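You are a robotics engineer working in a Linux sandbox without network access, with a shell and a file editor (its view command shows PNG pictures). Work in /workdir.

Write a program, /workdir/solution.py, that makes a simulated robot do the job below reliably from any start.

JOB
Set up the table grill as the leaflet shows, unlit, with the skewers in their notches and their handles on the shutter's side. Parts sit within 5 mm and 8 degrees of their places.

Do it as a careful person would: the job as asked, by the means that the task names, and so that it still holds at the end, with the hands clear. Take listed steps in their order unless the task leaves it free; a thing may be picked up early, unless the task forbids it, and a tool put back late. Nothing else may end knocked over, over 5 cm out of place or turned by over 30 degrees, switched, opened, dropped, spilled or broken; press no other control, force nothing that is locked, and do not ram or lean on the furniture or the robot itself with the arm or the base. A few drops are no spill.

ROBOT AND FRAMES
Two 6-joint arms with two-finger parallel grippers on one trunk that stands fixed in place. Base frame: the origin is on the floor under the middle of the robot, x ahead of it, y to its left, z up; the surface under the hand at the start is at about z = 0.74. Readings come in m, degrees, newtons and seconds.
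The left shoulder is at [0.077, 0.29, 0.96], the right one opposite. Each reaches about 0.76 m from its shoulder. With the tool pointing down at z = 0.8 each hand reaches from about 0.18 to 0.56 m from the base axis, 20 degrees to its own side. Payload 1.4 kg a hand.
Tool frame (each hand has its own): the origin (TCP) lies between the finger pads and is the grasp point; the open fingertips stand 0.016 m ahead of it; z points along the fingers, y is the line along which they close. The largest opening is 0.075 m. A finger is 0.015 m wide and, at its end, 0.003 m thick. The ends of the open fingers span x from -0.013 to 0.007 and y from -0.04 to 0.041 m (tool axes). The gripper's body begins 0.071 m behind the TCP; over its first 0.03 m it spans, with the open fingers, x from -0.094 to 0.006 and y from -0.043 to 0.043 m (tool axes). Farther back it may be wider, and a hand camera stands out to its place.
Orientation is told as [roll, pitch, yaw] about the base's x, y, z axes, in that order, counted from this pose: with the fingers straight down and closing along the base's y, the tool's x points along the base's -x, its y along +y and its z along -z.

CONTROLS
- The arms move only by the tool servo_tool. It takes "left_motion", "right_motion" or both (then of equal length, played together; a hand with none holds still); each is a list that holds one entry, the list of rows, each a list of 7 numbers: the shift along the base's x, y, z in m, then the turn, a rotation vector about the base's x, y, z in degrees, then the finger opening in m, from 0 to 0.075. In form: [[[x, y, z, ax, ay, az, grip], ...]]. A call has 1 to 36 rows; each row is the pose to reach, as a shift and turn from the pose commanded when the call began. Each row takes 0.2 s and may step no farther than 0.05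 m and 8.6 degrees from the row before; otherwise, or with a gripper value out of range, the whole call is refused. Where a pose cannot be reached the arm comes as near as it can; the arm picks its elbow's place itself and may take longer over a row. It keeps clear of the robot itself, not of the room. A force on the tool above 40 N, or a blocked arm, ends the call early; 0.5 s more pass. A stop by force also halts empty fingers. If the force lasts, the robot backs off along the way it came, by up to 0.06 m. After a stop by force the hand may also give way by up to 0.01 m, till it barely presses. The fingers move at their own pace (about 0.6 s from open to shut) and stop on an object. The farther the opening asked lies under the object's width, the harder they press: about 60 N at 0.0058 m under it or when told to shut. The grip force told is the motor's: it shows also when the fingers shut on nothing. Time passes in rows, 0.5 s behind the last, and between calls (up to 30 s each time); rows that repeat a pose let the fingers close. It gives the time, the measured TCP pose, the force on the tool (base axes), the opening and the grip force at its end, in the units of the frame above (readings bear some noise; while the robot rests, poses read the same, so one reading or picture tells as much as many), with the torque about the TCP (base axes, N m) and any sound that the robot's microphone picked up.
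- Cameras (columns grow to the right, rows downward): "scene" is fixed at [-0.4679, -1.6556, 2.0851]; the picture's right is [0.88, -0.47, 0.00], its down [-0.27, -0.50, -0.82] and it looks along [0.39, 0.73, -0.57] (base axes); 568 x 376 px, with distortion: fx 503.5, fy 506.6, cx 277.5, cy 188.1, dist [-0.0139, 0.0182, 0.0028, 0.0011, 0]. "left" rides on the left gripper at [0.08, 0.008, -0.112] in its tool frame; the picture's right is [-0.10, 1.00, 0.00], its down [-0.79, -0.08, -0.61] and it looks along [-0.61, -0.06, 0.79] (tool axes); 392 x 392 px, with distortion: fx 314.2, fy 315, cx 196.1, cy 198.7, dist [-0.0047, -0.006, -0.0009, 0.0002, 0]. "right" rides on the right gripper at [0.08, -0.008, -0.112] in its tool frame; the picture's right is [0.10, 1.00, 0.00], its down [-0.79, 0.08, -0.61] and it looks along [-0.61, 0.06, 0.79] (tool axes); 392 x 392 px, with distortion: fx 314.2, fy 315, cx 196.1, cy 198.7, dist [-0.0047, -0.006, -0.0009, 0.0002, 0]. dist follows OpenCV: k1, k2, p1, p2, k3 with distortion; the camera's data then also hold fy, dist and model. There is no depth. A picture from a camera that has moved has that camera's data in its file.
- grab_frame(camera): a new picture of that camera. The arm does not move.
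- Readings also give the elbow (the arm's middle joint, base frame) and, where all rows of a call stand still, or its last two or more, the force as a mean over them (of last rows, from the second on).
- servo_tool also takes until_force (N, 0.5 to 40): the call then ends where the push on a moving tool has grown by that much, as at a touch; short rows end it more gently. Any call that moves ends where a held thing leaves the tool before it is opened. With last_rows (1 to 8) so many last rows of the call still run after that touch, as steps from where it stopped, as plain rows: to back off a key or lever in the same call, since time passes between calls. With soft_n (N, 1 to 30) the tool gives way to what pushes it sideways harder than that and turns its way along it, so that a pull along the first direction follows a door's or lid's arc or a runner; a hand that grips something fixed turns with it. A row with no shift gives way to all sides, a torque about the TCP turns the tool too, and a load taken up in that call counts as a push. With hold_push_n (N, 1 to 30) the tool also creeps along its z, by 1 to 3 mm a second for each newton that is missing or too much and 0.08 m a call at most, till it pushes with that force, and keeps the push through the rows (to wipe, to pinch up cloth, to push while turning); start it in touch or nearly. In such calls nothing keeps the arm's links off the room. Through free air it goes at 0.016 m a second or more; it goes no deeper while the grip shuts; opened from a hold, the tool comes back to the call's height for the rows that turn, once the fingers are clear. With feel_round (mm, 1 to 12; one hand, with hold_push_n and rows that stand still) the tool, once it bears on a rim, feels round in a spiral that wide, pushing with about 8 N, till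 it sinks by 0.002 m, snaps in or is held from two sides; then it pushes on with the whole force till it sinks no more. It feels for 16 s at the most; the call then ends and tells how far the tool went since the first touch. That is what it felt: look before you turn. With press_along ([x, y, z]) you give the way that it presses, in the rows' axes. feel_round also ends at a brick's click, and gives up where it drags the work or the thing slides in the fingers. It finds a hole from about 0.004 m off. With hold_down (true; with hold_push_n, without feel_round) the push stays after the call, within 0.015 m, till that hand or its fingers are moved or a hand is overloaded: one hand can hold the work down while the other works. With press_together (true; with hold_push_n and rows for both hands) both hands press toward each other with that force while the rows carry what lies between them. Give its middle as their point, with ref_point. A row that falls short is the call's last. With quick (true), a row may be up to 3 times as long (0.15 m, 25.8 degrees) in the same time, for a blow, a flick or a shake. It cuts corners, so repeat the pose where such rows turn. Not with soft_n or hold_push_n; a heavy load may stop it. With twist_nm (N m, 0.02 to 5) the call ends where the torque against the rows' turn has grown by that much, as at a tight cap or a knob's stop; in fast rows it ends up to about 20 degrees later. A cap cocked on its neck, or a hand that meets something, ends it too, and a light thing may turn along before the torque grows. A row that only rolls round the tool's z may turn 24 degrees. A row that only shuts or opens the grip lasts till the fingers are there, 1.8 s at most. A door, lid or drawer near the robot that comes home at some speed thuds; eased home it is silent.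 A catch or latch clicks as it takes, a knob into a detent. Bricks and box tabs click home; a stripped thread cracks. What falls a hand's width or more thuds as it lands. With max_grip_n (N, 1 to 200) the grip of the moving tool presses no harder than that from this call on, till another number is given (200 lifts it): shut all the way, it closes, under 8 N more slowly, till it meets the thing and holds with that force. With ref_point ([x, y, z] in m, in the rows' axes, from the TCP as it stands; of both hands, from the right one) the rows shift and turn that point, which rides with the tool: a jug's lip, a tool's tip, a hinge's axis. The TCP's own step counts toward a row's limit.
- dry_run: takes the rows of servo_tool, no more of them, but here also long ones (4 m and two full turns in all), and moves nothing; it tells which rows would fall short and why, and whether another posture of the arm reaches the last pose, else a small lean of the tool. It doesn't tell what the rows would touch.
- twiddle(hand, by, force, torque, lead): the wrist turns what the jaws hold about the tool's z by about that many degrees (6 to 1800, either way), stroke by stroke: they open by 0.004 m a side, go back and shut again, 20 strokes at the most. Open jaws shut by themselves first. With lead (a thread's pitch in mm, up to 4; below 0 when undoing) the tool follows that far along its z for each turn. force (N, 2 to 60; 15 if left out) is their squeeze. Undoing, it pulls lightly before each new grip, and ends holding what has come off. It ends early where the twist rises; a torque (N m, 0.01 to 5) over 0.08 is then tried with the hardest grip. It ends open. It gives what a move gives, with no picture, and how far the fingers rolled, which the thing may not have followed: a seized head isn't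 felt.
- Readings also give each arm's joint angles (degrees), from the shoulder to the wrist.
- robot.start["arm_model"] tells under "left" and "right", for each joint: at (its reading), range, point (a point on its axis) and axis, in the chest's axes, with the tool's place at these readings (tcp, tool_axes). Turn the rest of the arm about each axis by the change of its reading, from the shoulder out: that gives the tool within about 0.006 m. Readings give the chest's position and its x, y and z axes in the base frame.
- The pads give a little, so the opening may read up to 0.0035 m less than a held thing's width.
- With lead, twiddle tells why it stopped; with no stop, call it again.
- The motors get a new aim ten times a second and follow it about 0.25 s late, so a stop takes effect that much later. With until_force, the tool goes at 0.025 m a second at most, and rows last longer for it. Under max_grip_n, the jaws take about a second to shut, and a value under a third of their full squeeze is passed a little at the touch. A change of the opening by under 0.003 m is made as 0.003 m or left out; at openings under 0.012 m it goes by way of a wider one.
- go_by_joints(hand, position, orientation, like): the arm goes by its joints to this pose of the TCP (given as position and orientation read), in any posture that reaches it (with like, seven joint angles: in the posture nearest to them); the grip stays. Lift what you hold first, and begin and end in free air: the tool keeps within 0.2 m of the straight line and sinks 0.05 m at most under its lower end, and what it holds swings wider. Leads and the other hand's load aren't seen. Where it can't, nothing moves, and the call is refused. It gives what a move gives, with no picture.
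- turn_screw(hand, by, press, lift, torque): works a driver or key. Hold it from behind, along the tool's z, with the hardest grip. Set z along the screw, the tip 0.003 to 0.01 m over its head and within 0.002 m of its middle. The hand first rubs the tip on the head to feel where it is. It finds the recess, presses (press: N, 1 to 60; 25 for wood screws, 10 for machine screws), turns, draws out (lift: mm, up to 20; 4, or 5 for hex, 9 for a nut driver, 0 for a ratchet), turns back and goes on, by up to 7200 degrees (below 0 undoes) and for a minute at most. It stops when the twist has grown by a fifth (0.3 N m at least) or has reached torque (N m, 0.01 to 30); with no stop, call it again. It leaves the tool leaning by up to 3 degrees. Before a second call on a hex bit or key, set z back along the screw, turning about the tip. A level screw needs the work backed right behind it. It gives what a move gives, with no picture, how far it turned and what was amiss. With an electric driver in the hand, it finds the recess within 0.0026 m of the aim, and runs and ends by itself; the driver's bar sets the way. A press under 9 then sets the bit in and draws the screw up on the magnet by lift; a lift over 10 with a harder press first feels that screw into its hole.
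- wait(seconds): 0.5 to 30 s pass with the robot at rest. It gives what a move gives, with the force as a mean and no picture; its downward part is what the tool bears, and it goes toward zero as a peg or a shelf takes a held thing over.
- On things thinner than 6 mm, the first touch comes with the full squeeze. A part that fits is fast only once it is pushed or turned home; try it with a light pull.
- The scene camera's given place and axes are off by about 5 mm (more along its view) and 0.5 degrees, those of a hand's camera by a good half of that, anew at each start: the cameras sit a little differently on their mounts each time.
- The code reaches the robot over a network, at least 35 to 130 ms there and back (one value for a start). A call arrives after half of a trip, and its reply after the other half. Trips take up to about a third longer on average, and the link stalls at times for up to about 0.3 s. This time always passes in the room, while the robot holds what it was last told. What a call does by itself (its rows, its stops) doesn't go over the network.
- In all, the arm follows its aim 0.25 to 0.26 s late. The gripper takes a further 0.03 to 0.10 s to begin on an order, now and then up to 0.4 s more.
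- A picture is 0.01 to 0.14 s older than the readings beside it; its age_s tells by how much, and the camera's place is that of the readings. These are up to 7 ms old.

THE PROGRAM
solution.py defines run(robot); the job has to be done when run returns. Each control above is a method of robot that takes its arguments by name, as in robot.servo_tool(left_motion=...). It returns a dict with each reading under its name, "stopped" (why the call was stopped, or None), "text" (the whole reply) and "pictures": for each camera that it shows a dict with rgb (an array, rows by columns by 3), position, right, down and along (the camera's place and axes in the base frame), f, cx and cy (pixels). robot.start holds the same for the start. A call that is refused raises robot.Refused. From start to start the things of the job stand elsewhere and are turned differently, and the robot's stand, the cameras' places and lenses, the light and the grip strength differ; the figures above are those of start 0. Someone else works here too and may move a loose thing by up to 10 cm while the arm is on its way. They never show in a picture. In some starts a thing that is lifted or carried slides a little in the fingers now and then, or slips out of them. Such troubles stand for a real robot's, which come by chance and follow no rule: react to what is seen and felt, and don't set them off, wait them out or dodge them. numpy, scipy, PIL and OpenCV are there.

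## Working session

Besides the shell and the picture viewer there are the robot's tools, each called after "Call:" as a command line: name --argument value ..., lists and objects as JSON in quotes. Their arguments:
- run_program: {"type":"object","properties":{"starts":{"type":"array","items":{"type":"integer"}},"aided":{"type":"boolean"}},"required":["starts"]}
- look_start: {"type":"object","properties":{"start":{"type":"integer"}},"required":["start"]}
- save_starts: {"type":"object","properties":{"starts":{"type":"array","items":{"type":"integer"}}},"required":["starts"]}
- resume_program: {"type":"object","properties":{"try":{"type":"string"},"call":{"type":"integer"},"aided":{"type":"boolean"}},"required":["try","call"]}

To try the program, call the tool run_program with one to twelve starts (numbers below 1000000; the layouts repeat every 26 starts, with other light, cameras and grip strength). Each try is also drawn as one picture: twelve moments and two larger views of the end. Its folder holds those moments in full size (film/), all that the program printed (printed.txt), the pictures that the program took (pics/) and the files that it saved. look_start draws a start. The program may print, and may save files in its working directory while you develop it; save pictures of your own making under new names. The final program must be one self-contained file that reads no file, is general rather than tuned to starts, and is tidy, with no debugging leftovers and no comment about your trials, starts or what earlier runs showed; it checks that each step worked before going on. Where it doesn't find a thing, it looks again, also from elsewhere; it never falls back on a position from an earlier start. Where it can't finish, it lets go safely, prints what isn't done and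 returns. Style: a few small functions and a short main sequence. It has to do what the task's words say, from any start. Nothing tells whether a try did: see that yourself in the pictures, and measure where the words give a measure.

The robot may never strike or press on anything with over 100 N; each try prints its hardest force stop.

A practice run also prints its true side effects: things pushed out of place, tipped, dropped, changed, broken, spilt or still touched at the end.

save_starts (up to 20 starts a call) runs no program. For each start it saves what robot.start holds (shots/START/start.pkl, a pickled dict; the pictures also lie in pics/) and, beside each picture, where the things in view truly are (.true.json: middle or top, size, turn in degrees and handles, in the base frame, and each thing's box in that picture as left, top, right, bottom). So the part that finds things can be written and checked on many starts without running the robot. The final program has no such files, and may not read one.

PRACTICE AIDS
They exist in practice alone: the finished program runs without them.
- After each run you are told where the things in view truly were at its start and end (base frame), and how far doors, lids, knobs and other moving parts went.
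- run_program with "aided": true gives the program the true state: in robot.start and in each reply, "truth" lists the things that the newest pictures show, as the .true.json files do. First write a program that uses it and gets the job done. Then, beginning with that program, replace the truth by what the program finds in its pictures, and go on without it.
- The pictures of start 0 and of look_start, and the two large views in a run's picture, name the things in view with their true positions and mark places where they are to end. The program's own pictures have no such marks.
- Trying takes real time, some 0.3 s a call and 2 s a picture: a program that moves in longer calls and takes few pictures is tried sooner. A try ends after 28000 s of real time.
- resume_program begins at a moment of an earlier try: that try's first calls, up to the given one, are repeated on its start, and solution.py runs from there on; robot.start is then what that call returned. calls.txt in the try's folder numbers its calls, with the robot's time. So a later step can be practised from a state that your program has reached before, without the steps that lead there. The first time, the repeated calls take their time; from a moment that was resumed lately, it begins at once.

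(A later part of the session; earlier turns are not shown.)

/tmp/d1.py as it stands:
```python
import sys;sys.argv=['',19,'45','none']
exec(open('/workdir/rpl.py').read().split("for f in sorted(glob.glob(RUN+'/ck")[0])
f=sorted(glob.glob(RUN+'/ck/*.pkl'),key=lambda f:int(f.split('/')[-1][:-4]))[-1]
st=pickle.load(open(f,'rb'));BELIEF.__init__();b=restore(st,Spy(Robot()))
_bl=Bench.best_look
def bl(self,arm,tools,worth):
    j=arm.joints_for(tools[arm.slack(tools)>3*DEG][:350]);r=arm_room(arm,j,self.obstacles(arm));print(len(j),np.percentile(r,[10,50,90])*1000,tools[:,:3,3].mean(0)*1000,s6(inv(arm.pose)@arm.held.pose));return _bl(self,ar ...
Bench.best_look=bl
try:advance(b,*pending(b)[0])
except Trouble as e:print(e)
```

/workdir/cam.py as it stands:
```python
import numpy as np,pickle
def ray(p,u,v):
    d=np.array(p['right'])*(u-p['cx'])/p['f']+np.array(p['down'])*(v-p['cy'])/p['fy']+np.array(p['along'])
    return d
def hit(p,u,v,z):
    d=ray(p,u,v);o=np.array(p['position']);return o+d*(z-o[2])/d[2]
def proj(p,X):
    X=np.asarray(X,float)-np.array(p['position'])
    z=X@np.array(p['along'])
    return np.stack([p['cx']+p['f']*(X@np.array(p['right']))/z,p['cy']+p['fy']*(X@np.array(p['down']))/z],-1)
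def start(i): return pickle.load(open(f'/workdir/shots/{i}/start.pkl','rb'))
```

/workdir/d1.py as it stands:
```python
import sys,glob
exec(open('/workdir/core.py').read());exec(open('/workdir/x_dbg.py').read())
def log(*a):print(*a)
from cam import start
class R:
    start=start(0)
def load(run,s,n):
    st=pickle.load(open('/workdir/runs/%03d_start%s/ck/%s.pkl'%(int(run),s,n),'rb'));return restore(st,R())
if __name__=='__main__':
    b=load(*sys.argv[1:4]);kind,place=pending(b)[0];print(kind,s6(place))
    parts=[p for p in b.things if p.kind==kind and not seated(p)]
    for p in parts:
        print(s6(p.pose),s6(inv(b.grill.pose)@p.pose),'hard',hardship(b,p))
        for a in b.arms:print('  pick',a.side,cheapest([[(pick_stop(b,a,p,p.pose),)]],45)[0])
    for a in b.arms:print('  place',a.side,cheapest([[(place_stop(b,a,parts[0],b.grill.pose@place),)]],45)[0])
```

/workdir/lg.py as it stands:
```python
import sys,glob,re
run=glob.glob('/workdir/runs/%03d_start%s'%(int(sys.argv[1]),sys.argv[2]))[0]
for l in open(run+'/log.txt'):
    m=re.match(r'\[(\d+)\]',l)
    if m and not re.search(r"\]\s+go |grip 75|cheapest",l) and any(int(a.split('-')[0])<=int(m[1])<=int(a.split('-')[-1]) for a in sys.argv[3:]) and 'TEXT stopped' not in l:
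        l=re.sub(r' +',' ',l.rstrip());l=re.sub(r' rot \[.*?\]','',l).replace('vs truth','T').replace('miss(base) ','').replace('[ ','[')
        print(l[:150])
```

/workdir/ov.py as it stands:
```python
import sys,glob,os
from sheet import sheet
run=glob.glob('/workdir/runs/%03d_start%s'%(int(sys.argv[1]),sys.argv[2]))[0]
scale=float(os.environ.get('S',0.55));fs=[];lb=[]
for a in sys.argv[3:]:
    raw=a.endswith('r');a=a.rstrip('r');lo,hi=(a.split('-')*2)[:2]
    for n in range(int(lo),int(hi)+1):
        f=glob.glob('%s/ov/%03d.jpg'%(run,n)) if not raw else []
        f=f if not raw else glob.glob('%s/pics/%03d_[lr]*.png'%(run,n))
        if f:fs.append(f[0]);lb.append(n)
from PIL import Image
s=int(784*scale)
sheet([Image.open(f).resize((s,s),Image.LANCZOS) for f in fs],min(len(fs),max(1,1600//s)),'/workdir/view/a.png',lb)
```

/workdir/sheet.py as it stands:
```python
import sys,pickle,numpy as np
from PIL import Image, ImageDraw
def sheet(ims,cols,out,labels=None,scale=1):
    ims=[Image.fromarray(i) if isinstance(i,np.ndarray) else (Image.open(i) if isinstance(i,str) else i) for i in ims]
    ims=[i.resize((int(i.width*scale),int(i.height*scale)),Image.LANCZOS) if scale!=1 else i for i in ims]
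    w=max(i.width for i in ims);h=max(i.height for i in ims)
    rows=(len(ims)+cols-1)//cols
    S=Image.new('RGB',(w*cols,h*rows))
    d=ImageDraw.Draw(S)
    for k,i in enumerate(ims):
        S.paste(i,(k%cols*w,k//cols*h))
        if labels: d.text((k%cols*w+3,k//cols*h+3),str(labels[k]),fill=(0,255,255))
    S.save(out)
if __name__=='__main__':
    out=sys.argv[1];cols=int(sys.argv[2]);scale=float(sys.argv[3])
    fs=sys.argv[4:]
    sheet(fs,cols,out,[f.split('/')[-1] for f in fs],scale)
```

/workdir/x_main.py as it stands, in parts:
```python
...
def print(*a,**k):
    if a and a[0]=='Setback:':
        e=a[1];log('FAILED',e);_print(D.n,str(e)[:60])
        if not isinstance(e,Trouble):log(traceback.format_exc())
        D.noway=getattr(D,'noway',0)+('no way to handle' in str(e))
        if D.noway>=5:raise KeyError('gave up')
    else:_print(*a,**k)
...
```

Call:
run_program --starts '[170,172,179,167,180,161]' --aided true

```text
start 170: the program ran to its end; ended at 788 s after 455 calls; force stops 0; side effects: none; picture: runs/027_start170/film.png
truly, at the start (base frame, m): ash pan middle [0.514, 0.472, 0.752], turned -46.0 degrees; fire grate middle [0.409, 0.134, 0.752], turned -18.0 degrees; fire grate middle [0.533, 0.238, 0.752], turned -39.0 degrees; charcoal stick middle [0.467, -0.002, 0.751], turned -43.0 degrees; charcoal stick middle [0.663, 0.291, 0.751], turned 85.0 degrees; charcoal stick middle [0.229, 0.404, 0.751], turned -45.0 degrees; charcoal stick middle [0.593, 0.339, 0.751], turned 53.0 degrees; vent shutter middle [0.044, 0.477, 0.766], turned -40.0 degrees; skewer rail middle [0.224, 0.286, 0.752], turned -42.0 degrees; skewer rail middle [0.254, 0.321, 0.752], turned -42.0 degrees; chicken skewer middle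 [0.093, 0.538, 0.754], turned 44.0 degrees; leek skewer middle [0.194, 0.645, 0.754], turned -130.0 degrees; chicken skewer middle [0.127, 0.571, 0.754], turned 44.0 degrees; leek skewer middle [0.319, 0.674, 0.75], turned -126.0 degrees; chicken skewer middle [0.162, 0.604, 0.754], turned 44.0 degrees; shutter holder middle [0.044, 0.477, 0.748], turned -40.0 degrees
truly, at the end (base frame, m): fire grate middle [0.35, 0.448, 0.798], turned -45.0 degrees; fire grate middle [0.431, 0.372, 0.798], turned -45.0 degrees; charcoal stick middle [0.447, 0.388, 0.803], turned -49.0 degrees; charcoal stick middle [0.413, 0.351, 0.803], turned -44.0 degrees; charcoal stick middle [0.369, 0.466, 0.803], turned -45.0 degrees; charcoal stick middle [0.334, 0.433, 0.803], turned -45.0 degrees; vent shutter middle [0.342, 0.36, 0.779], turned 135.0 degrees; skewer rail middle [0.362, 0.377, 0.839], turned 135.0 degrees; skewer rail middle [0.423, 0.439, 0.839], turned -45.0 degrees; chicken skewer middle [0.318, 0.459, 0.846], turned -45.0 degrees; leek skewer middle [0.411, 0.366, 0.846], turned -45.0 degrees; chicken skewer middle [0.38, 0.397, 0.846], turned -45.0 degrees; leek skewer middle [0.35, 0.429, 0.846], turned -45.0 degrees; chicken skewer middle [0.443, 0.335, 0.846], turned -45.0 degrees; clay table grill middle [0.388, 0.405, 0.79], turned -45.0 degrees
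The grill is set up.
left 0 carries 15
15 seen;

start 172: the program ran to its end; ended at 1572 s after 691 calls; force stops 0; side effects: none; picture: runs/027_start172/film.png
truly, at the start (base frame, m): ash pan middle [0.72, -0.291, 0.752], turned -87.0 degrees; fire grate middle [0.438, -0.254, 0.752], turned -84.0 degrees; fire grate middle [0.557, -0.24, 0.752], turned -89.0 degrees; charcoal stick middle [0.447, -0.356, 0.751], turned 160.0 degrees; charcoal stick middle [0.606, -0.394, 0.751], turned 20.0 degrees; charcoal stick middle [0.751, 0.072, 0.751], turned 142.0 degrees; charcoal stick middle [0.494, -0.11, 0.751], turned -102.0 degrees; vent shutter middle [0.402, 0.227, 0.766], turned -109.0 degrees; skewer rail middle [0.393, 0.024, 0.752], turned -92.0 degrees; skewer rail middle [0.449, -0.024, 0.752], turned -89.0 degrees; chicken skewer middle [0.484, 0.227, 0.754], turned 2.0 degrees; leek skewer middle [0.654, 0.261, 0.754], turned 3.0 degrees; chicken skewer middle [0.532, 0.229, 0.754], turned 2.0 degrees; leek skewer middle [0.789, 0.241, 0.75], turned 16.0 degrees; chicken skewer middle [0.58, 0.231, 0.754], turned 2.0 degrees; shutter holder middle [0.402, 0.227, 0.748], turned -109.0 degrees
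truly, at the end (base frame, m): fire grate middle [0.563, 0.02, 0.798], turned -69.0 degrees; fire grate middle [0.603, -0.083, 0.798], turned -69.0 degrees; charcoal stick middle [0.584, 0.029, 0.803], turned 110.0 degrees; charcoal stick middle [0.54, 0.01, 0.803], turned -68.0 degrees; charcoal stick middle [0.585, -0.093, 0.803], turned -78.0 degrees; charcoal stick middle [0.623, -0.076, 0.803], turned 113.0 degrees; vent shutter middle [0.518, -0.057, 0.779], turned 111.0 degrees; skewer rail middle [0.393, 0.024, 0.752], turned -92.0 degrees; skewer rail middle [0.449, -0.024, 0.752], turned -89.0 degrees; chicken skewer middle [0.484, 0.227, 0.754], turned 2.0 degrees; leek skewer middle [0.654, 0.261, 0.754], turned 3.0 degrees; chicken skewer middle [0.532, 0.229, 0.754], turned 2.0 degrees; leek skewer middle [0.789, 0.241, 0.75], turned 16.0 degrees; chicken skewer middle [0.58, 0.231, 0.754], turned 2.0 degrees; shutter holder middle [0.402, 0.227, 0.748], turned -110.0 degrees
156 something is in the way to the grate
319 the charcoal is not where it was
487 no way to handle the charcoal
535 no way to handle the charcoal
583 no way to handle the charcoal
636 no way to handle the charcoal
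682 no way to handle the charcoal
left 8 carries 17
15 seen; char 4.8 -9/0, chic 206.4 71/0, chic 210.9 71/0, chic 212.9 71/0, leek 292.5 72/0, leek 349.8 85/0, rail 129.2 -20/0, rail 186.5 -23/0

start 179: the program ran to its end; ended at 2715 s after 1157 calls; force stops 1, the hardest at 40 N; side effects: none; picture: runs/027_start179/film.png
truly, at the start (base frame, m): ash pan middle [0.684, -0.203, 0.752], turned -102.0 degrees; fire grate middle [0.435, -0.161, 0.752], turned -94.0 degrees; fire grate middle [0.556, -0.179, 0.752], turned -90.0 degrees; charcoal stick middle [0.441, -0.306, 0.751], turned -12.0 degrees; charcoal stick middle [0.551, -0.296, 0.751], turned 5.0 degrees; charcoal stick middle [0.763, 0.041, 0.751], turned 73.0 degrees; charcoal stick middle [0.5, 0.019, 0.751], turned -93.0 degrees; vent shutter middle [0.396, 0.329, 0.766], turned -105.0 degrees; skewer rail middle [0.387, 0.12, 0.752], turned -90.0 degrees; skewer rail middle [0.443, 0.044, 0.752], turned -82.0 degrees; chicken skewer middle [0.478, 0.316, 0.754], turned 2.0 degrees; leek skewer middle [0.622, 0.32, 0.754], turned 2.0 degrees; chicken skewer middle [0.526, 0.317, 0.754], turned 2.0 degrees; leek skewer middle [0.774, 0.241, 0.75], turned 17.0 degrees; chicken skewer middle [0.574, 0.319, 0.754], turned 2.0 degrees; shutter holder middle [0.396, 0.329, 0.748], turned -105.0 degrees
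truly, at the end (base frame, m): ash pan middle [0.593, 0.068, 0.772], turned -76.0 degrees; fire grate middle [0.579, 0.126, 0.798], turned -75.0 degrees; fire grate middle [0.608, 0.013, 0.798], turned -75.0 degrees; charcoal stick middle [0.557, 0.114, 0.803], turned 106.0 degrees; charcoal stick middle [0.631, 0.023, 0.803], turned 106.0 degrees; charcoal stick middle [0.809, -0.033, 0.751], turned 83.0 degrees; charcoal stick middle [0.604, 0.128, 0.803], turned -76.0 degrees; vent shutter middle [0.525, 0.051, 0.779], turned 105.0 degrees; skewer rail middle [0.386, 0.124, 0.752], turned 89.0 degrees; skewer rail middle [0.422, -0.07, 0.752], turned 85.0 degrees; chicken skewer middle [0.478, 0.316, 0.754], turned 2.0 degrees; leek skewer middle [0.622, 0.32, 0.754], turned 2.0 degrees; chicken skewer middle [0.526, 0.317, 0.754], turned 2.0 degrees; leek skewer middle [0.774, 0.241, 0.75], turned 17.0 degrees; chicken skewer middle [0.574, 0.319, 0.754], turned 2.0 degrees; shutter holder middle [0.396, 0.33, 0.748], turned -105.0 degrees
36 the right camera does not see the grill where it is
93 stopped in row 4 (left hand): the held thing left the tool; 
202 the pan is not where it was
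274 stopped in row 5 (right hand): the held thing left the tool;
318 the pan is not where it was
622 no way to handle the rail
685 no free way for the left arm
774 no way to handle the rail
855 no way to handle the rail
933 no way to handle the rail
1007 stopped in row 4 (right hand): the arm was blocked; the comm
1085 zero-size array to reduction operation minimum which has no 
left 8 carries 19
15 seen; char 193.4 -22/0, chic 193.5 77/0, chic 194.0 77/0, chic 205.3 77/0, grat 3.5, leek 239.0 77/0, leek 265.5 -88/0, rail 198.5 -16/0, rail 201.3 -20/0

start 167: the program ran to its end; ended at 1167 s after 637 calls; force stops 0; side effects: none; picture: runs/027_start167/film.png
truly, at the start (base frame, m): ash pan middle [0.614, -0.226, 0.752], turned -89.0 degrees; fire grate middle [0.324, -0.175, 0.752], turned -90.0 degrees; fire grate middle [0.453, -0.166, 0.752], turned -89.0 degrees; charcoal stick middle [0.333, -0.302, 0.751], turned -18.0 degrees; charcoal stick middle [0.452, -0.297, 0.751], turned -4.0 degrees; charcoal stick middle [0.388, 0.069, 0.751], turned -90.0 degrees; charcoal stick middle [0.658, -0.016, 0.751], turned 159.0 degrees; vent shutter middle [0.307, 0.322, 0.766], turned -92.0 degrees; skewer rail middle [0.298, 0.049, 0.752], turned -80.0 degrees; skewer rail middle [0.346, 0.063, 0.752], turned -90.0 degrees; chicken skewer middle [0.387, 0.335, 0.754], turned 1.0 degrees; leek skewer middle [0.74, 0.358, 0.75], turned 70.0 degrees; chicken skewer middle [0.435, 0.336, 0.754], turned 1.0 degrees; chicken skewer middle [0.483, 0.337, 0.754], turned 1.0 degrees; shutter holder middle [0.307, 0.322, 0.748], turned -92.0 degrees; skewer platter middle [0.483, 0.336, 0.744], turned -89.0 degrees
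truly, at the end (base frame, m): fire grate middle [0.517, 0.119, 0.798], turned -90.0 degrees; fire grate middle [0.517, 0.004, 0.798], turned -90.0 degrees; charcoal stick middle [0.494, 0.118, 0.803], turned -89.0 degrees; charcoal stick middle [0.538, 0.009, 0.803], turned 89.0 degrees; charcoal stick middle [0.538, 0.118, 0.803], turned -90.0 degrees; charcoal stick middle [0.493, 0.008, 0.803], turned 90.0 degrees; vent shutter middle [0.447, 0.062, 0.779], turned -90.0 degrees; skewer rail middle [0.473, 0.062, 0.839], turned -90.0 degrees; skewer rail middle [0.559, 0.062, 0.839], turned 90.0 degrees; chicken skewer middle [0.5, 0.063, 0.846], turned -90.0 degrees; leek skewer middle [0.498, 0.106, 0.846], turned -90.0 degrees; chicken skewer middle [0.502, -0.026, 0.846], turned -90.0 degrees; leek skewer middle [0.5, 0.019, 0.846], turned -90.0 degrees; chicken skewer middle [0.5, 0.151, 0.846], turned -90.0 degrees; shutter holder middle [0.307, 0.322, 0.748], turned -92.0 degrees; drilled slat middle [0.306, -0.429, 0.75], turned 0.0 degrees
278 the charcoal was not gripped well
The grill is set up.
left 0 carries 20
14 seen; grat 3.4

start 180: the program ran to its end; ended at 1198 s after 658 calls; force stops 0; side effects: none; picture: runs/027_start180/film.png
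truly, at the start (base frame, m): ash pan middle [0.644, -0.298, 0.752], turned 109.0 degrees; fire grate middle [0.358, -0.259, 0.752], turned -89.0 degrees; fire grate middle [0.507, -0.24, 0.752], turned -89.0 degrees; charcoal stick middle [0.334, -0.374, 0.751], turned -147.0 degrees; charcoal stick middle [0.499, -0.377, 0.751], turned 14.0 degrees; charcoal stick middle [0.653, -0.115, 0.751], turned -42.0 degrees; charcoal stick middle [0.409, -0.062, 0.751], turned -92.0 degrees; vent shutter middle [0.285, 0.136, 0.766], turned -94.0 degrees; skewer rail middle [0.297, -0.056, 0.752], turned -79.0 degrees; skewer rail middle [0.367, -0.055, 0.752], turned -89.0 degrees; chicken skewer middle [0.395, 0.27, 0.754], turned -12.0 degrees; leek skewer middle [0.52, 0.274, 0.754], turned 174.0 degrees; chicken skewer middle [0.442, 0.26, 0.754], turned -12.0 degrees; leek skewer middle [0.6, 0.266, 0.754], turned 0.0 degrees; chicken skewer middle [0.68, 0.194, 0.75], turned 1.0 degrees; shutter holder middle [0.285, 0.136, 0.748], turned -94.0 degrees
truly, at the end (base frame, m): fire grate middle [0.526, 0.017, 0.798], turned 67.0 degrees; fire grate middle [0.48, -0.089, 0.798], turned 67.0 degrees; charcoal stick middle [0.5, -0.097, 0.803], turned -111.0 degrees; charcoal stick middle [0.546, 0.006, 0.803], turned 66.0 degrees; vent shutter middle [0.438, -0.008, 0.779], turned 67.0 degrees; skewer rail middle [0.542, -0.05, 0.839], turned -113.0 degrees; skewer rail middle [0.463, -0.019, 0.839], turned -113.0 degrees; chicken skewer middle [0.487, -0.028, 0.846], turned -113.0 degrees; leek skewer middle [0.506, 0.012, 0.846], turned -112.0 degrees; chicken skewer middle [0.522, 0.052, 0.846], turned -113.0 degrees; leek skewer middle [0.471, -0.07, 0.846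], turned -111.0 degrees; chicken skewer middle [0.454, -0.11, 0.846], turned -113.0 degrees; shutter holder middle [0.285, 0.136, 0.748], turned -94.0 degrees; drilled slat middle [0.306, -0.529, 0.75], turned 0.0 degrees; skewer platter middle [0.489, 0.25, 0.744], turned -102.0 degrees; drilled slat middle [0.362, -0.529, 0.75], turned 0.0 degrees
142 stopped in row 5 (right hand): the held thing left the tool;
The grill is set up.
left 0 carries 18
15 seen;

start 161: the program ran to its end; ended at 1064 s after 596 calls; force stops 0; side effects: none; picture: runs/027_start161/film.png
truly, at the start (base frame, m): ash pan middle [0.592, -0.139, 0.752], turned -95.0 degrees; fire grate middle [0.34, -0.117, 0.752], turned 171.0 degrees; fire grate middle [0.468, -0.114, 0.752], turned -89.0 degrees; charcoal stick middle [0.306, -0.226, 0.751], turned 150.0 degrees; charcoal stick middle [0.453, -0.223, 0.751], turned -170.0 degrees; charcoal stick middle [0.648, 0.174, 0.751], turned -23.0 degrees; charcoal stick middle [0.405, 0.141, 0.751], turned -93.0 degrees; vent shutter middle [0.308, 0.372, 0.766], turned -92.0 degrees; skewer rail middle [0.308, 0.095, 0.752], turned -86.0 degrees; skewer rail middle [0.354, 0.09, 0.752], turned -92.0 degrees; chicken skewer middle [0.388, 0.387, 0.754], turned 6.0 degrees; leek skewer middle [0.531, 0.402, 0.754], turned 6.0 degrees; chicken skewer middle [0.435, 0.392, 0.754], turned 6.0 degrees; leek skewer middle [0.665, 0.414, 0.75], turned 91.0 degrees; chicken skewer middle [0.483, 0.397, 0.754], turned 6.0 degrees; clay table grill middle [0.51, 0.113, 0.79], turned -90.0 degrees
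truly, at the end (base frame, m): ash pan middle [0.517, 0.115, 0.772], turned 90.0 degrees; fire grate middle [0.517, 0.172, 0.798], turned 90.0 degrees; fire grate middle [0.516, 0.055, 0.798], turned -90.0 degrees; charcoal stick middle [0.493, 0.171, 0.803], turned 91.0 degrees; charcoal stick middle [0.54, 0.058, 0.803], turned -89.0 degrees; charcoal stick middle [0.493, 0.054, 0.803], turned -89.0 degrees; charcoal stick middle [0.542, 0.169, 0.803], turned -91.0 degrees; vent shutter middle [0.446, 0.113, 0.779], turned 90.0 degrees; skewer rail middle [0.473, 0.111, 0.839], turned -90.0 degrees; skewer rail middle [0.559, 0.113, 0.839], turned 90.0 degrees; chicken skewer middle [0.499, 0.199, 0.846], turned -89.0 degrees; leek skewer middle [0.5, 0.156, 0.846], turned -90.0 degrees; chicken skewer middle [0.499, 0.024, 0.846], turned -90.0 degrees; leek skewer middle [0.499, 0.068, 0.846], turned -89.0 degrees; chicken skewer middle [0.499, 0.112, 0.846], turned -90.0 degrees; drilled slat middle [0.306, -0.379, 0.75], turned 0.0 degrees
The grill is set up.
left 0 carries 19
15 seen; char 3.1, char 3.2, grat 3.4
```

```bash
cd /workdir; grep -n "FAILED\|RAKE\|pushed\|CHECKPOINT\|after\|PLACED\|inspect\|shoved" runs/027_start172/log.txt | cut -d: -f2- | cut -c1-170 | sed -n '1,200p' | awk 'NR>22' | head -70
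```

```text
[254]   after (22.0 -0.0 0.0|0.0 0.0 0.0) 20 10 20
[280]   inspect charcoal 1.31 (0.2 -1.0 -0.0|-0.0 0.0 -1.5)
[282]   inspect charcoal 0.88 (-0.8 -0.6 -0.0|0.0 0.0 -1.6)
[282]   inspected charcoal 0.88 err [-0.5 -0.8 -0.2] tilt 0 TRUE [-0.3  0.2  0.2] yaw -1 tilt 0
[282] PLACED charcoal (-0.8 -0.6 -0.0|0.0 0.0 -1.6) True
[282] CHECKPOINT 10 cpu 106 wall 684
[282]   after (19.1 -11.0 0.0|-0.0 0.0 -9.5) 10 10 10
[282]   after (22.0 0.0 0.0|-0.0 0.0 0.0) 20 10 20
[282]   after (22.0 0.0 0.0|-0.0 0.0 0.0) 20 10 20
[311]   inspect charcoal 1.27 (1.0 -1.3 0.0|0.0 0.0 2.0)
[313]   inspect charcoal 0.95 (-0.2 -1.4 0.0|-0.0 0.0 1.7)
[313]   inspected charcoal 0.95 err [ 0.1 -0.3 -0.2] tilt 0 TRUE [-0.3 -1.1  0.2] yaw 2 tilt 0
[313] PLACED charcoal (-0.2 -1.4 0.0|-0.0 0.0 1.7) True
[313] CHECKPOINT 9 cpu 116 wall 749
[313]   after (19.1 -11.0 0.0|-0.0 -0.0 -9.5) 10 10 10
[313]   after (22.0 0.0 0.0|-0.0 -0.0 -0.0) 20 10 20
[313]   after (22.0 0.0 0.0|-0.0 -0.0 -0.0) 20 10 20
[319] FAILED the charcoal is not where it was
[362] CHECKPOINT 9 cpu 178 wall 917
[362]   after (19.1 -11.0 0.0|-0.0 -0.0 -9.5) 10 10 10
[362]   after (22.0 0.0 0.0|0.0 -0.0 -0.0) 20 10 20
[362]   after (22.0 0.0 0.0|0.0 -0.0 -0.0) 20 10 20
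[387] PLACED charcoal (0.0 0.0 0.0|0.0 0.0 180.0) False
[387] CHECKPOINT 9 cpu 206 wall 1005
[387]   after (19.1 -11.0 0.0|-0.0 -0.0 -9.5) 10 10 10
[387]   after (22.0 -0.0 0.0|-0.0 -0.0 0.0) 20 10 20
[387]   after (22.0 -0.0 0.0|-0.0 -0.0 0.0) 20 10 20
[416]   inspect charcoal 1.15 (3.5 -0.1 0.0|-0.0 0.0 0.7)
[418]   inspect charcoal 1.14 (1.5 0.2 0.0|-0.0 0.0 0.8)
[418]   inspected charcoal 1.14 err [-0.2  0.9 -0.2] tilt 0 TRUE [ 1.7 -0.7  0.2] yaw 1 tilt 0
[418] PLACED charcoal (1.5 0.2 0.0|-0.0 0.0 0.8) True
[418] CHECKPOINT 8 cpu 226 wall 1090
[418]   after (19.1 -11.0 0.0|0.0 -0.0 -9.5) 15.281108379364014 15.281108379364014 10
[418]   after (22.0 0.0 -0.0|0.0 -0.0 0.0) 25.281108379364014 15.281108379364014 20
[418]   after (22.0 0.0 -0.0|0.0 -0.0 0.0) 25.281108379364014 15.281108379364014 20
[453] PLACED charcoal (0.0 -0.0 -0.0|0.0 0.0 180.0) False
[453] CHECKPOINT 8 cpu 329 wall 1306
[453]   after (19.1 -11.0 0.0|-0.0 0.0 -9.5) 10 10 10
[453]   after (22.0 0.0 0.0|-0.0 0.0 0.0) 20 10 20
[453]   after (22.0 0.0 0.0|-0.0 0.0 0.0) 20 10 20
[483]   inspect charcoal 0.75 (-1.1 -5.4 0.0|0.0 0.0 -8.3)
[485]   inspect charcoal 1.09 (-1.6 -4.6 -0.0|0.0 0.0 -8.2)
[487]   inspect charcoal 0.99 (-1.9 -4.8 0.0|0.0 0.0 -8.7)
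[487]   inspected charcoal 0.99 err [-0.1  0.5 -0.2] tilt 0 TRUE [1.9 4.4 0.2] yaw -9 tilt 0
[487] PLACED charcoal (1.9 4.8 0.0|-0.0 0.0 171.3) False
[487] CHECKPOINT 8 cpu 396 wall 1457
[487] FAILED no way to handle the charcoal
[493]   inspect charcoal 1.36 (1.0 0.9 -0.0|0.0 0.0 -0.4)
[495]   inspect charcoal 0.96 (0.4 0.3 -0.0|-0.0 0.0 -0.4)
[497]   inspect charcoal 0.98 (-0.3 0.3 0.0|0.0 -0.0 -0.0)
[497]   inspected charcoal 0.98 err [ 0.2  0.2 -0.2] tilt 0 TRUE [1.9 4.4 0.2] yaw -9 tilt 0
[535] CHECKPOINT 8 cpu 439 wall 1622
[535] FAILED no way to handle the charcoal
[541]   inspect charcoal 1.41 (0.7 -0.3 0.0|0.0 0.0 0.2)
[543]   inspect charcoal 1.19 (0.5 -0.1 -0.0|0.0 0.0 0.3)
[545]   inspect charcoal 1.26 (0.0 -0.2 0.0|-0.0 0.0 0.1)
[545]   inspected charcoal 1.26 err [ 0.2  0.4 -0.2] tilt 0 TRUE [1.9 4.4 0.2] yaw -9 tilt 0
[583] CHECKPOINT 8 cpu 481 wall 1792
[583] FAILED no way to handle the charcoal
[589]   inspect charcoal 1.35 (-0.0 0.2 0.0|-0.0 0.0 0.5)
[591]   inspect charcoal 1.10 (-0.5 0.1 -0.0|0.0 0.0 0.7)
[593]   inspect charcoal 0.97 (-0.5 0.1 -0.0|0.0 0.0 0.4)
[593]   inspected charcoal 0.97 err [ 0.6  0.2 -0.2] tilt 0 TRUE [1.9 4.4 0.2] yaw -9 tilt 0
[636] CHECKPOINT 8 cpu 524 wall 1957
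[636] FAILED no way to handle the charcoal
[643]   inspect charcoal 1.25 (1.4 -0.7 -0.0|0.0 -0.0 -0.7)
[645]   inspect charcoal 1.19 (1.0 -0.5 0.0|-0.0 -0.0 -0.6)
[647]   inspect charcoal 1.18 (1.3 -0.4 -0.0|0.0 -0.0 -0.3)
[647]   inspected charcoal 1.18 err [-0.6  0.8 -0.2] tilt 0 TRUE [1.9 4.4 0.2] yaw -9 tilt 0
[682] CHECKPOINT 8 cpu 565 wall 2109
```

```bash
cd /workdir; grep  "FAILED\|RAKE\|pushed\|CHECKPOINT\|after" runs/027_start179/log.txt | awk -F'[][]' '$2>480' | cut -c1-170 | head -90
```

```text
[509] CHECKPOINT 9 cpu 208 wall 1188
[509]   after (22.0 0.0 0.0|-0.0 -0.0 0.0) 53.0 47.0 18
[509]   after (22.0 0.0 0.0|-0.0 -0.0 0.0) 53.0 47.0 18
[532] CHECKPOINT 9 cpu 230 wall 1261
[532]   after (22.0 -0.0 -0.0|-0.0 -0.0 -0.0) 58.0 52.0 18
[532]   after (22.0 -0.0 -0.0|-0.0 -0.0 -0.0) 58.0 52.0 18
[563] CHECKPOINT 8 cpu 263 wall 1369
[563]   after (22.0 0.0 0.0|-0.0 -0.0 -0.0) 53.0 47.0 18
[563]   after (22.0 0.0 0.0|-0.0 -0.0 -0.0) 53.0 47.0 18
[563] RAKE goals (736.1 -71.6 740.0|0.0 -0.0 21.5) (717.5 -81.2 740.0|0.1 -0.0 12.1) (707.4 -83.6 740.0|0.0 -0.1 40.8)
[573] RAKE charcoal (756.9 18.8 740.0|0.0 -0.1 72.4) left 0.03125 2.0408163 (23.1 0.0 30.1|-0.0 -175.0 -0.0)
[581]   pushed [-11.2 -35.3  -0. ] to (752.4 4.5 740.0|0.0 -0.1 72.4) rail [-15.9  89.2  42.4]
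[586]   pushed -> (762.5 18.9 740.0|0.1 0.0 -122.3) err [-3.7  2.5  1. ] tilt 0 rail (20.7 -0.2 32.1|-0.0 175.0 1.6)
[593]   pushed [ -6.  -36.5  -0. ] to (760.9 9.5 740.0|0.1 0.0 -141.0) rail [-16.9  96.3  20.9]
[598]   pushed -> (760.6 8.1 739.9|0.1 -0.0 -142.3) err [ 0.3 -1.2  0.9] tilt 0 rail (21.7 -0.2 32.4|-0.2 174.9 1.8)
[605]   pushed [ 13.3 -50.3  -0. ] to (766.7 -14.8 739.9|0.1 -0.0 -110.5) rail [-7.4 90.2 42.4]
[610]   pushed -> (776.6 -5.1 739.9|0.1 -0.0 -105.4) err [-0.7  1.6  0.8] tilt 0 rail (22.1 -0.2 32.6|-0.2 174.8 1.9)
[618]   pushed [ -9.8 -35.7  -0. ] to (772.6 -19.6 739.9|0.1 -0.0 -105.4) rail [-16.1  96.7  19.6]
[622]   pushed -> (778.3 -14.5 739.8|0.0 -0.2 62.7) err [-0.3  2.5  0.7] tilt 0 rail (23.5 -0.2 34.9|-0.2 171.1 1.8)
[622] FAILED no way to handle the rail
[675] CHECKPOINT 8 cpu 403 wall 1918
[675]   after (22.0 0.0 0.0|0.0 0.0 -0.0) 53.0 47.0 18
[675]   after (22.0 0.0 0.0|0.0 0.0 -0.0) 53.0 47.0 18
[675] RAKE goals (727.9 -68.1 740.0|0.0 -0.0 25.6) (721.1 -80.6 740.0|0.0 -0.0 11.7) (715.9 -83.4 740.0|0.0 -0.0 24.2)
[685] RAKE charcoal (776.3 -11.7 740.0|0.0 -0.0 62.1) left 0.78125 2.0408163 (26.7 -0.0 27.2|-0.0 -155.0 0.0)
[685] FAILED no free way for the left arm
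[742] CHECKPOINT 8 cpu 545 wall 2270
[742]   after (22.0 0.0 0.0|0.0 0.0 0.0) 53.0 47.0 18
[742]   after (22.0 0.0 0.0|0.0 0.0 0.0) 53.0 47.0 18
[742] RAKE goals (737.6 -79.4 740.0|-0.0 -0.0 11.3) (729.0 -90.9 740.0|-0.0 -0.0 22.7) (747.4 -101.6 740.0|-0.0 -0.0 5.6)
[752] RAKE charcoal (776.5 -10.0 740.0|-0.0 -0.0 62.6) left 0.78125 2.0408163 (-28.4 -0.0 27.3|175.7 -0.0 39.2)
[759]   pushed [-17.  -32.8  -0. ] to (769.6 -23.3 740.0|-0.0 -0.0 62.6) rail [ 36.8 -83.  -41.9]
[762]   pushed -> (777.1 -16.8 740.0|0.0 -0.0 -122.4) err [-2.2 -0.4  0.7] tilt 0 rail (14.7 -0.2 36.9|-174.5 0.1 -39.5)
[769]   pushed [ 21.  -30.4   0. ] to (785.2 -28.6 740.0|0.0 -0.0 -114.2) rail [ 31.8 -85.2 -41.6]
[774]   pushed -> (788.6 -17.0 739.9|-0.0 -0.1 60.8) err [-5.7  6.   0.7] tilt 0 rail (14.8 -0.2 36.9|-174.3 0.1 -39.5)
[774] FAILED no way to handle the rail
[832] CHECKPOINT 8 cpu 637 wall 2645
[832]   after (22.0 -0.0 0.0|-0.0 -0.0 0.0) 53.0 47.0 18
[832]   after (22.0 -0.0 0.0|-0.0 -0.0 0.0) 53.0 47.0 18
[832] RAKE goals (736.8 -89.4 740.0|-0.0 -0.0 23.0) (717.1 -81.5 740.0|-0.0 0.0 51.7) (714.7 -81.9 740.0|-0.0 0.0 59.0)
[845] RAKE charcoal (783.0 -20.7 740.0|-0.0 0.0 61.2) right 1.5625 1.8155887 (31.1 0.0 26.2|-163.3 0.0 75.7)
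[852]   pushed [-71.6   7.4  -0. ] to (767.3 -19.1 740.0|-0.0 -0.0 0.8) rail [-62.  -75.6  21. ]
[855]   pushed -> (773.5 -20.8 740.0|-0.0 -0.0 22.1) err [ 0.8 -1.9  0.8] tilt 0 rail (-0.9 -0.3 40.0|-166.1 -0.4 68.8)
[855] FAILED no way to handle the rail
[908] CHECKPOINT 8 cpu 748 wall 2971
[908]   after (22.0 -0.0 0.0|0.0 -0.0 -0.0) 53.0 47.0 18
[908]   after (22.0 -0.0 0.0|0.0 -0.0 -0.0) 53.0 47.0 18
[908] RAKE goals (735.2 -86.3 740.0|-0.0 -0.0 16.3) (730.1 -92.7 740.0|-0.0 -0.0 4.3) (713.2 -87.6 740.0|-0.0 -0.0 15.6)
[918] RAKE charcoal (776.5 -16.0 740.0|-0.0 -0.0 20.7) left 1.125 2.5920684 (28.5 0.0 27.7|0.0 -149.9 -0.0)
[925]   pushed [ -2.8 -71.9   0. ] to (774.9 -55.5 740.0|-0.0 -0.0 73.6) rail [-27.3  86.5  42.1]
[933]   pushed -> (783.7 -35.0 740.0|0.0 -0.0 -111.9) err [-1.8  1.6  0.7] tilt 0 rail (11.5 -0.1 38.5|-0.2 149.8 1.2)
[933] FAILED no way to handle the rail
[991] CHECKPOINT 8 cpu 845 wall 3271
[991]   after (22.0 0.0 0.0|0.0 -0.0 0.0) 53.0 47.0 18
[991]   after (22.0 0.0 0.0|0.0 -0.0 0.0) 53.0 47.0 18
[991] RAKE goals (737.0 -75.6 740.0|0.0 -0.0 21.3) (723.9 -77.8 740.0|0.0 -0.0 42.9) (732.9 -92.0 740.0|0.0 -0.0 22.5)
[1004] RAKE charcoal (784.6 -36.4 740.0|-0.0 -0.0 67.7) right 1.265625 2.5974154 (29.6 0.0 28.8|-166.3 0.0 68.9)
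[1007] FAILED stopped in row 4 (right hand): the arm was blocked; the commanded pose is now the measured one
[1008] STOPPED stopped (right hand): the force on the tool passed its limit at 40 N (the readings are from after the stop); the commanded pose is now the measured one
[1064] CHECKPOINT 8 cpu 928 wall 3523
[1064]   after (22.0 0.0 -0.0|-0.0 -0.0 -0.0) 53.0 47.0 18
[1064]   after (22.0 0.0 -0.0|-0.0 -0.0 -0.0) 53.0 47.0 18
[1064] RAKE goals (738.8 -100.6 740.0|0.0 -0.0 3.9) (724.1 -97.4 740.0|0.0 -0.0 7.7) (738.1 -110.3 740.0|0.0 -0.0 -0.0)
[1074] RAKE charcoal (780.9 -32.1 740.0|-0.0 -0.0 38.2) right 0.22293751 2.2834728 (-24.9 -0.0 29.1|179.3 -0.0 15.6)
[1082]   pushed [ 19.  -69.4   0. ] to (794.0 -80.1 740.0|-0.0 -0.0 28.9) rail [ 41.6  81.  -41.3]
[1085]   pushed -> (802.5 -57.7 740.0|-0.0 0.0 80.5) err [-0.   0.6  0.6] tilt 0 rail (19.4 0.1 33.0|178.8 0.6 16.2)
[1085] FAILED zero-size array to reduction operation minimum which has no identity
```

```bash
cd /workdir; export OMP_NUM_THREADS=1; python d1.py 27 172 487; python lg.py 27 172 418-487 | grep -v "after\|barred" | head -100 | cut -c1-130; S=0.5 python ov.py 27 172 483 485 487
```

```text
charcoal (56.0 -23.5 51.3|0.0 0.0 0.0)
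  cheapest 6.6 1.4s
(577.6 -84.2 791.2|-0.1 -0.1 103.2) (57.9 -18.7 51.3|-0.0 0.0 171.3) hard 6.5604787
  cheapest 7.8 0.6s
  pick left 7.799976
  cheapest inf 3.2s
  pick right inf
  cheapest 9.8 6.6s
  place left 9.803419
  cheapest 12.1 25.6s
  place right 12.133438
[418] loc l grill 0.91*/0.92 396 moved (-0.0 1.6 0.5|-0.0 0.0 0.1) T [-8.4 8.4 -0.1]
[418] inspect charcoal 1.14 (1.5 0.2 0.0|-0.0 0.0 0.8)
[418] inspected charcoal 1.14 err [-0.2 0.9 -0.2] tilt 0 TRUE [1.7 -0.7 0.2] yaw 1 tilt 0
[418] PLACED charcoal (1.5 0.2 0.0|-0.0 0.0 0.8) True
[418] CHECKPOINT 8 cpu 226 wall 1090
[420] loc l charcoal 0.95 51 moved (-5.8 -0.9 -0.9|-0.1 0.2 0.2) T [-5.4 -2.4 0.1] tilt 0
[421] grip 40.0 -> 39.8
[423] loc l charcoal 1.00 36 moved (-0.0 0.9 -0.9|-0.0 0.1 -0.4) T [-5.7 -1.6 -0. ] tilt 0
[423] loc l platter 0.58/0.77* 81 moved (-0.0 0.0 0.0|-0.0 -0.0 -0.0) T [4.8 28.2 0. ] tilt 0
[425] loc l charcoal 0.96 52 moved (4.1 -1.7 0.5|0.0 -0.1 0.3) T [-1.7 -1. 0. ] tilt 0
[426] grip 34.3 -> 34.8
[428] loc l charcoal 1.00 37 moved (0.7 2.0 -0.4|0.0 -0.0 -0.9) T [-1.8 0.7 -0.1] tilt 0
[428] loc l platter 0.37/0.52* 74 moved (-0.0 0.0 -0.0|0.0 0.0 0.0) T [4.8 28.2 0. ] tilt 0
[430] loc l charcoal 0.95 50 moved (-1.0 0.4 -0.2|0.0 0.1 -0.7) T [-2.7 0.7 -0.1] tilt 0
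[431] grip 40.0 -> 39.8
[433] loc l charcoal 1.00 36 moved (-0.3 0.1 -0.8|-0.0 0.1 0.2) T [-2.9 0.6 -0.2] tilt 0
[433] loc l platter 0.50/0.61* 84 moved (0.0 0.0 0.0|0.0 0.0 -0.0) T [4.8 28.1 0. ] tilt 0
[434] move [2.7 -0.7 2.6] F [-7. 1.6 1.3]
[435] loc l charcoal 0.91*/0.97 35 moved (-0.7 -2.0 -0.8|0.0 0.0 0.1) T [-2.5 -1. -0.3] tilt 0
[436] move [1.4 -0.6 2.6] F [-6.2 2.4 1.2]
[437] move [-1.1 -0.9 -0.2] F [-5.6 2.1 1.4]
[438] move [0.9 -0.1 0.1] F [-5.7 2.1 1.5]
[439] grip 0.0 -> 21.5
[440] move [-2.3 0.2 -4.7] F [6.1 -2.5 -1.9]
[441] loc l charcoal 1.00 16 moved (-0.0 -0.2 1.4|-0.0 0.5 0.2) T [-4.5 -1.6 -0.3] tilt 0
[441] release (-0.0 -0.0 2.0|0.0 -6.3 179.9) opening 33
[443] move [-3.2 1.4 5.2] F [0.2 0. 0.9]
[444] loc l charcoal 1.00 16 moved (-0.0 -0.0 0.1|-0.0 0.1 -0.1) T [-5.5 -10. 0.5] tilt 4
[445] move [1. -0.2 -1.1] F [-2.4 4.7 0.5]
[446] move [0.4 -0.7 -0.9] F [-2.2 6.1 0.9]
[447] move [1. -0.8 0.8] F [-0.6 3.4 1.2]
[448] loc l charcoal 1.00 15 moved (-0.0 0.0 0.1|0.1 0.0 0.0) T [-6.6 -9.2 0.2] tilt 4
[448] bottom charcoal [1. -0.3 1.3] top 1.3
[448] before release TRUE [106.6 -189. -47.8] yaw 41 tilt 4
[449] grip 33.0 -> 32.5
[450] opened TRUE [107.2 -190.3 -51.8] yaw 42 tilt 0
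[451] grip 33.0 -> 32.5
[452] move [1.4 -2. -3.1] F [1.3 -2.3 -0.7]
[453] PLACED charcoal (0.0 -0.0 -0.0|0.0 0.0 180.0) False
[453] CHECKPOINT 8 cpu 329 wall 1306
[454] grip 40.0 -> 40.0
[457] loc r charcoal 1.00 62 moved (10.2 -1.2 0.0|-0.0 0.0 0.6) T [0.7 -2.6 0.9] tilt 0
[458] move [-1. 2.3 1.2] F [0.9 0.5 0.9]
[459] loc r charcoal 1.00 62 moved (1.2 -1.4 0.1|0.0 0.0 -0.2) T [2.4 -2.8 0.9] tilt 0
[460] move [-0.5 -0.3 -0.8] F [-2.2 0.5 0.6]
[461] move [0.6 -0.9 -0. ] F [-2.7 -0.6 0.8]
[462] move [1.4 0. 0.5] F [-0.2 0.2 2. ]
[463] grip 0.0 -> 21.7
[464] move [0.1 -0.4 -3. ] F [0.5 0.5 -1.5]
[466] loc r charcoal 0.96 49 moved (1.2 0.0 0.6|-0.3 0.7 -1.2) T [-2.1 0.1 -2. ] tilt 8
[466] loc r grill 0.83*/0.84 472 moved (-2.0 -0.1 -0.4|-0.0 0.1 0.2) T [-8.6 8.6 -0.1]
[466] release (1.5 -0.0 16.5|12.5 -6.3 179.2) opening 27
[468] move [-1.6 -0.5 -3.6] F [-0.9 -1. -0.5]
[469] loc r charcoal 0.93 50 moved (-0.0 -0.0 -0.0|0.1 0.3 -0.2) T [-2.7 -0. -0.1] tilt 10
[469] loc r grill 0.95 227 moved (-1.2 0.0 0.8|0.0 0.2 0.1) T [-8.6 8.6 -0.1]
[470] move [0.8 0.7 3.8] F [-0.2 0. 0.9]
[471] move [-0.8 -0.8 -0.6] F [2.6 0.4 -0.1]
[472] move [0.4 1.1 -0.1] F [3.3 0.2 0.9]
[473] loc r charcoal 0.98 44 moved (-0.0 -0.0 0.0|0.0 0.1 0.0) T [-1.6 -0.1 -2.1] tilt 11
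[473] loc r grill 0.97 214 moved (-0.9 -0.1 -0.4|-0.0 0.0 0.0) T [-8.6 8.6 -0.1]
[473] bottom charcoal [-0.2 1.3 0.2] top 0.4
[474] move [2.1 0.9 -1.1] F [5.7 1. -0.2]
[474] nudged [-0.1 2.4 -0.9]
[475] move [1.6 0.9 0.7] F [6.2 2.8 -0.5]
[475] nudged [-0.2 2.1 -0.1]
[476] move [1.3 0.9 0.9] F [5.8 1.5 -0.8]
[476] nudged [-0.4 1.7 0.8]
[476] before release TRUE [3.7 0.5 18.2] yaw 0 tilt 11
[477] grip 27.2 -> 26.5
[478] opened TRUE [1.9 4.4 0.2] yaw -9 tilt 0
[479] grip 27.2 -> 26.5
[480] move [-6.6 -1.1 -5.9] F [0.1 0.4 -2.1]
[483] loc r grill 0.92 668 moved (2.1 0.5 0.3|0.0 -0.1 -0.1) T [-8.6 8.5 -0.1]
[483] inspect charcoal 0.75 (-1.1 -5.4 0.0|0.0 0.0 -8.3)
[485] loc r grill 0.95 371 moved (0.6 0.5 0.1|0.1 -0.1 -0.1) T [-8.6 8.5 -0.1]
[485] inspect charcoal 1.09 (-1.6 -4.6 -0.0|0.0 0.0 -8.2)
[487] loc r grill 0.89*/0.90 350 moved (2.1 -0.5 -0.8|-0.1 -0.2 -0.1) T [-8.6 8.5 -0.1]
[487] inspect charcoal 0.99 (-1.9 -4.8 0.0|0.0 0.0 -8.7)
[487] inspected charcoal 0.99 err [-0.1 0.5 -0.2] tilt 0 TRUE [1.9 4.4 0.2] yaw -9 tilt 0
[487] PLACED charcoal (1.9 4.8 0.0|-0.0 0.0 171.3) False
[487] CHECKPOINT 8 cpu 396 wall 1457
[487] FAILED no way to handle the charcoal
```

View /workdir/view/a.png

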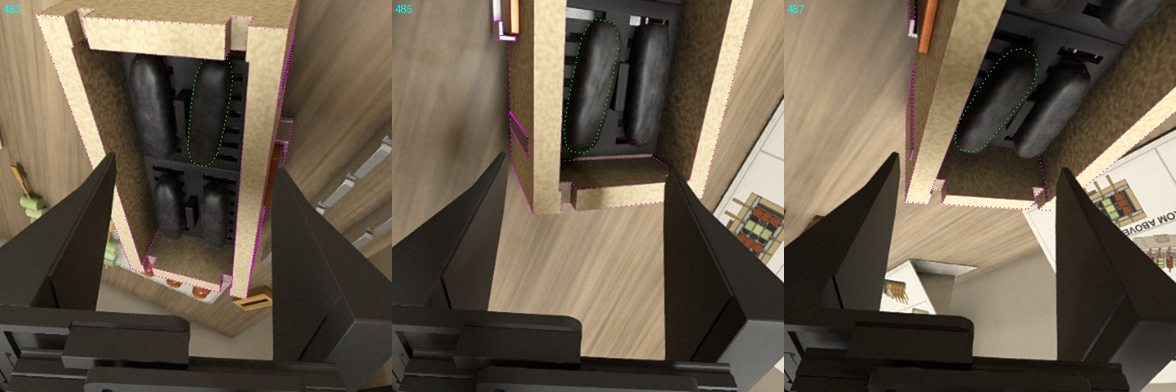

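```bash
cd /workdir; grep -a "^\[100[0-9]\]\|^\[101[0-2]\]" runs/027_start179/log.txt | cut -c1-210; grep -a -A25 "^\[1085\] FAILED" runs/027_start179/log.txt | grep -a "File\|Error" | tail -6; python - <<'EOF'
import pickle,numpy as np
np.set_printoptions(precision=3,suppress=True,linewidth=200)
r=pickle.load(open('/workdir/runs/027_start179/rec.pkl','rb'))
for i in range(1003,1010):
    a,q=r[i];print(i+1,list(a),{k:q[k] for k in q if k in('clock','right_position','right_orientation','right_joint angles','right_force','right_elbow')})
    if i==1006:print(np.array(a['right_motion'][0]))
EOF
S=0.5 python ov.py 27 179 1006 1006r 1010-1014
```

```text
[1000]   move miss(base) [-2.2 -0.4 -3.4] rot [-0.2 -0.   0.3] F [-1.7  0.5 -0.7]
[1001]   move miss(base) [-0.3 -0.   0.5] rot [-0.1 -0.1 -0.1] F [ 3.5  0.9 -1. ]
[1002]   move miss(base) [2.3 0.6 2.4] rot [ 0.2 -0.  -0.4] F [-0.8  0.5  0.5]
[1003]   grip 0.0 -> 8.9
[1004]   move miss(base) [ 1.3 -3.9 -8.4] rot [-0.2  1.2  0.3] F [ 0.2  0.7 -4.8]
[1004] RAKE charcoal (784.6 -36.4 740.0|-0.0 -0.0 67.7) right 1.265625 2.5974154 (29.6 0.0 28.8|-166.3 0.0 68.9)
[1004]   cheapest 2.6 0.1s
[1005]   go r [ 15.   66.4  39.1  27.6  -4.4 -48.9] miss [ 0.3 -3.3  5.7 -0.4 -0.9  0.1] 3.5s
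[1006]   loc r rail 0.80*/0.80/0.81 147 moved (-0.1 -0.0 -0.7|0.4 -0.4 -0.0) vs truth [0.1 7.8 1.5] tilt 26
[1006]   loc r grill 0.80 85 moved (1.2 1.9 0.3|0.0 0.0 -0.2) vs truth [ -2.5 -15.4  -0.5]
[1006]   cheapest 3.4 0.3s
[1007] STOPPED stopped in row 4 (right hand): the arm was blocked; the commanded pose is now the measured one
[1007] TROUBLE in go : stopped in row 4 (right hand): the arm was blocked; the commanded pose is now the measured one
[1007] FAILED stopped in row 4 (right hand): the arm was blocked; the commanded pose is now the measured one
[1008] STOPPED stopped (right hand): the force on the tool passed its limit at 40 N (the readings are from after the stop); the commanded pose is now the measured one
[1009]   move miss(base) [-11.9  -3.3  -1.1] rot [ 0.4 -0.4 -0. ] F [ 7.7  0.9 -3.7]
[1010]   go r [37.  47.7 45.  54.2  3.6 20.6] miss [  0.4   5.4 -11.7   7.8   2.7  -0.4] 0.2s
[1011]   loc r grill 0.84*/0.83 617 moved (0.0 3.4 3.1|0.3 -0.1 -0.0) vs truth [ -2.5 -15.4  -0.5]
[1012]   grip 75.0 -> 75.1
[1012]   cheapest 0.0 2.0s
  File "solution.py", line 1889, in advance
  File "solution.py", line 1878, in bring_within_reach
  File "solution.py", line 1820, in rake
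  File "solution.py", line 2089, in stroke
  File "solution.py", line 1833, in stroke
  File "solution.py", line 1829, in plan
1004 ['right_motion'] {'clock': 2359.6, 'right_position': [0.4896, -0.0424, 0.8026], 'right_orientation': [-5.4, -43.7, 115.5], 'right_force': [0.2, 0.7, -4.8], 'right_joint angles': [21.3, 56.6, 0.0, 65.3, 54.7, 46.2, -90.7], 'right_elbow': [0.2839, -0.2118, 1.105]}
1005 ['right_motion'] {'clock': 2370.3, 'right_position': [0.699, -0.1432, 0.8694], 'right_orientation': [-34.7, -31.0, 76.2], 'right_force': [1.1, -1.2, -2.6], 'right_joint angles': [15.3, 63.0, 0.0, 44.9, 27.1, 84.7, -48.7], 'right_elbow': [0.306, -0.233, 1.0802]}
1006 ['camera'] {}
1007 ['right_motion'] {'clock': 2376.6, 'right_position': [0.7185, -0.1447, 0.8661], 'right_orientation': [-36.1, -31.7, 76.8], 'right_force': [2.3, 0.3, -5.0], 'right_joint angles': [14.7, 70.3, 0.0, 32.2, 31.2, 84.2, -49.1], 'right_elbow': [0.3199, -0.232, 1.0489]}
[[ 0.011 -0.     0.002  0.041 -1.092  0.202  0.   ]
 [ 0.02  -0.001  0.003  0.068 -2.188  0.401  0.   ]
 [ 0.02  -0.001  0.003  0.068 -2.188  0.401  0.   ]
 [ 0.02  -0.001  0.003  0.068 -2.188  0.401  0.   ]]
1008 ['seconds'] {'clock': 2377.4, 'right_position': [0.7057, -0.1478, 0.8459], 'right_orientation': [-31.8, -29.9, 74.5], 'right_force': [9.2, 2.5, -3.4], 'right_joint angles': [14.6, 70.7, 0.0, 33.5, 33.5, 84.1, -48.9], 'right_elbow': [0.32, -0.2321, 1.0469]}
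1009 ['right_motion'] {'clock': 2379.4, 'right_position': [0.6932, -0.1516, 0.9123], 'right_orientation': [-32.4, -30.2, 74.8], 'right_force': [7.7, 0.9, -3.7], 'right_joint angles': [14.6, 63.4, 0.0, 33.0, 40.7, 84.2, -48.9], 'right_elbow': [0.3081, -0.235, 1.078]}
1010 ['right_motion'] {'clock': 2383.7, 'right_position': [0.5083, 0.0398, 0.9667], 'right_orientation': [6.3, -31.5, 13.7], 'right_force': [5.9, 5.5, -1.5], 'right_joint angles': [37.5, 52.8, 0.0, 33.9, 61.7, 96.2, 20.2], 'right_elbow': [0.243, -0.1601, 1.1199]}
```

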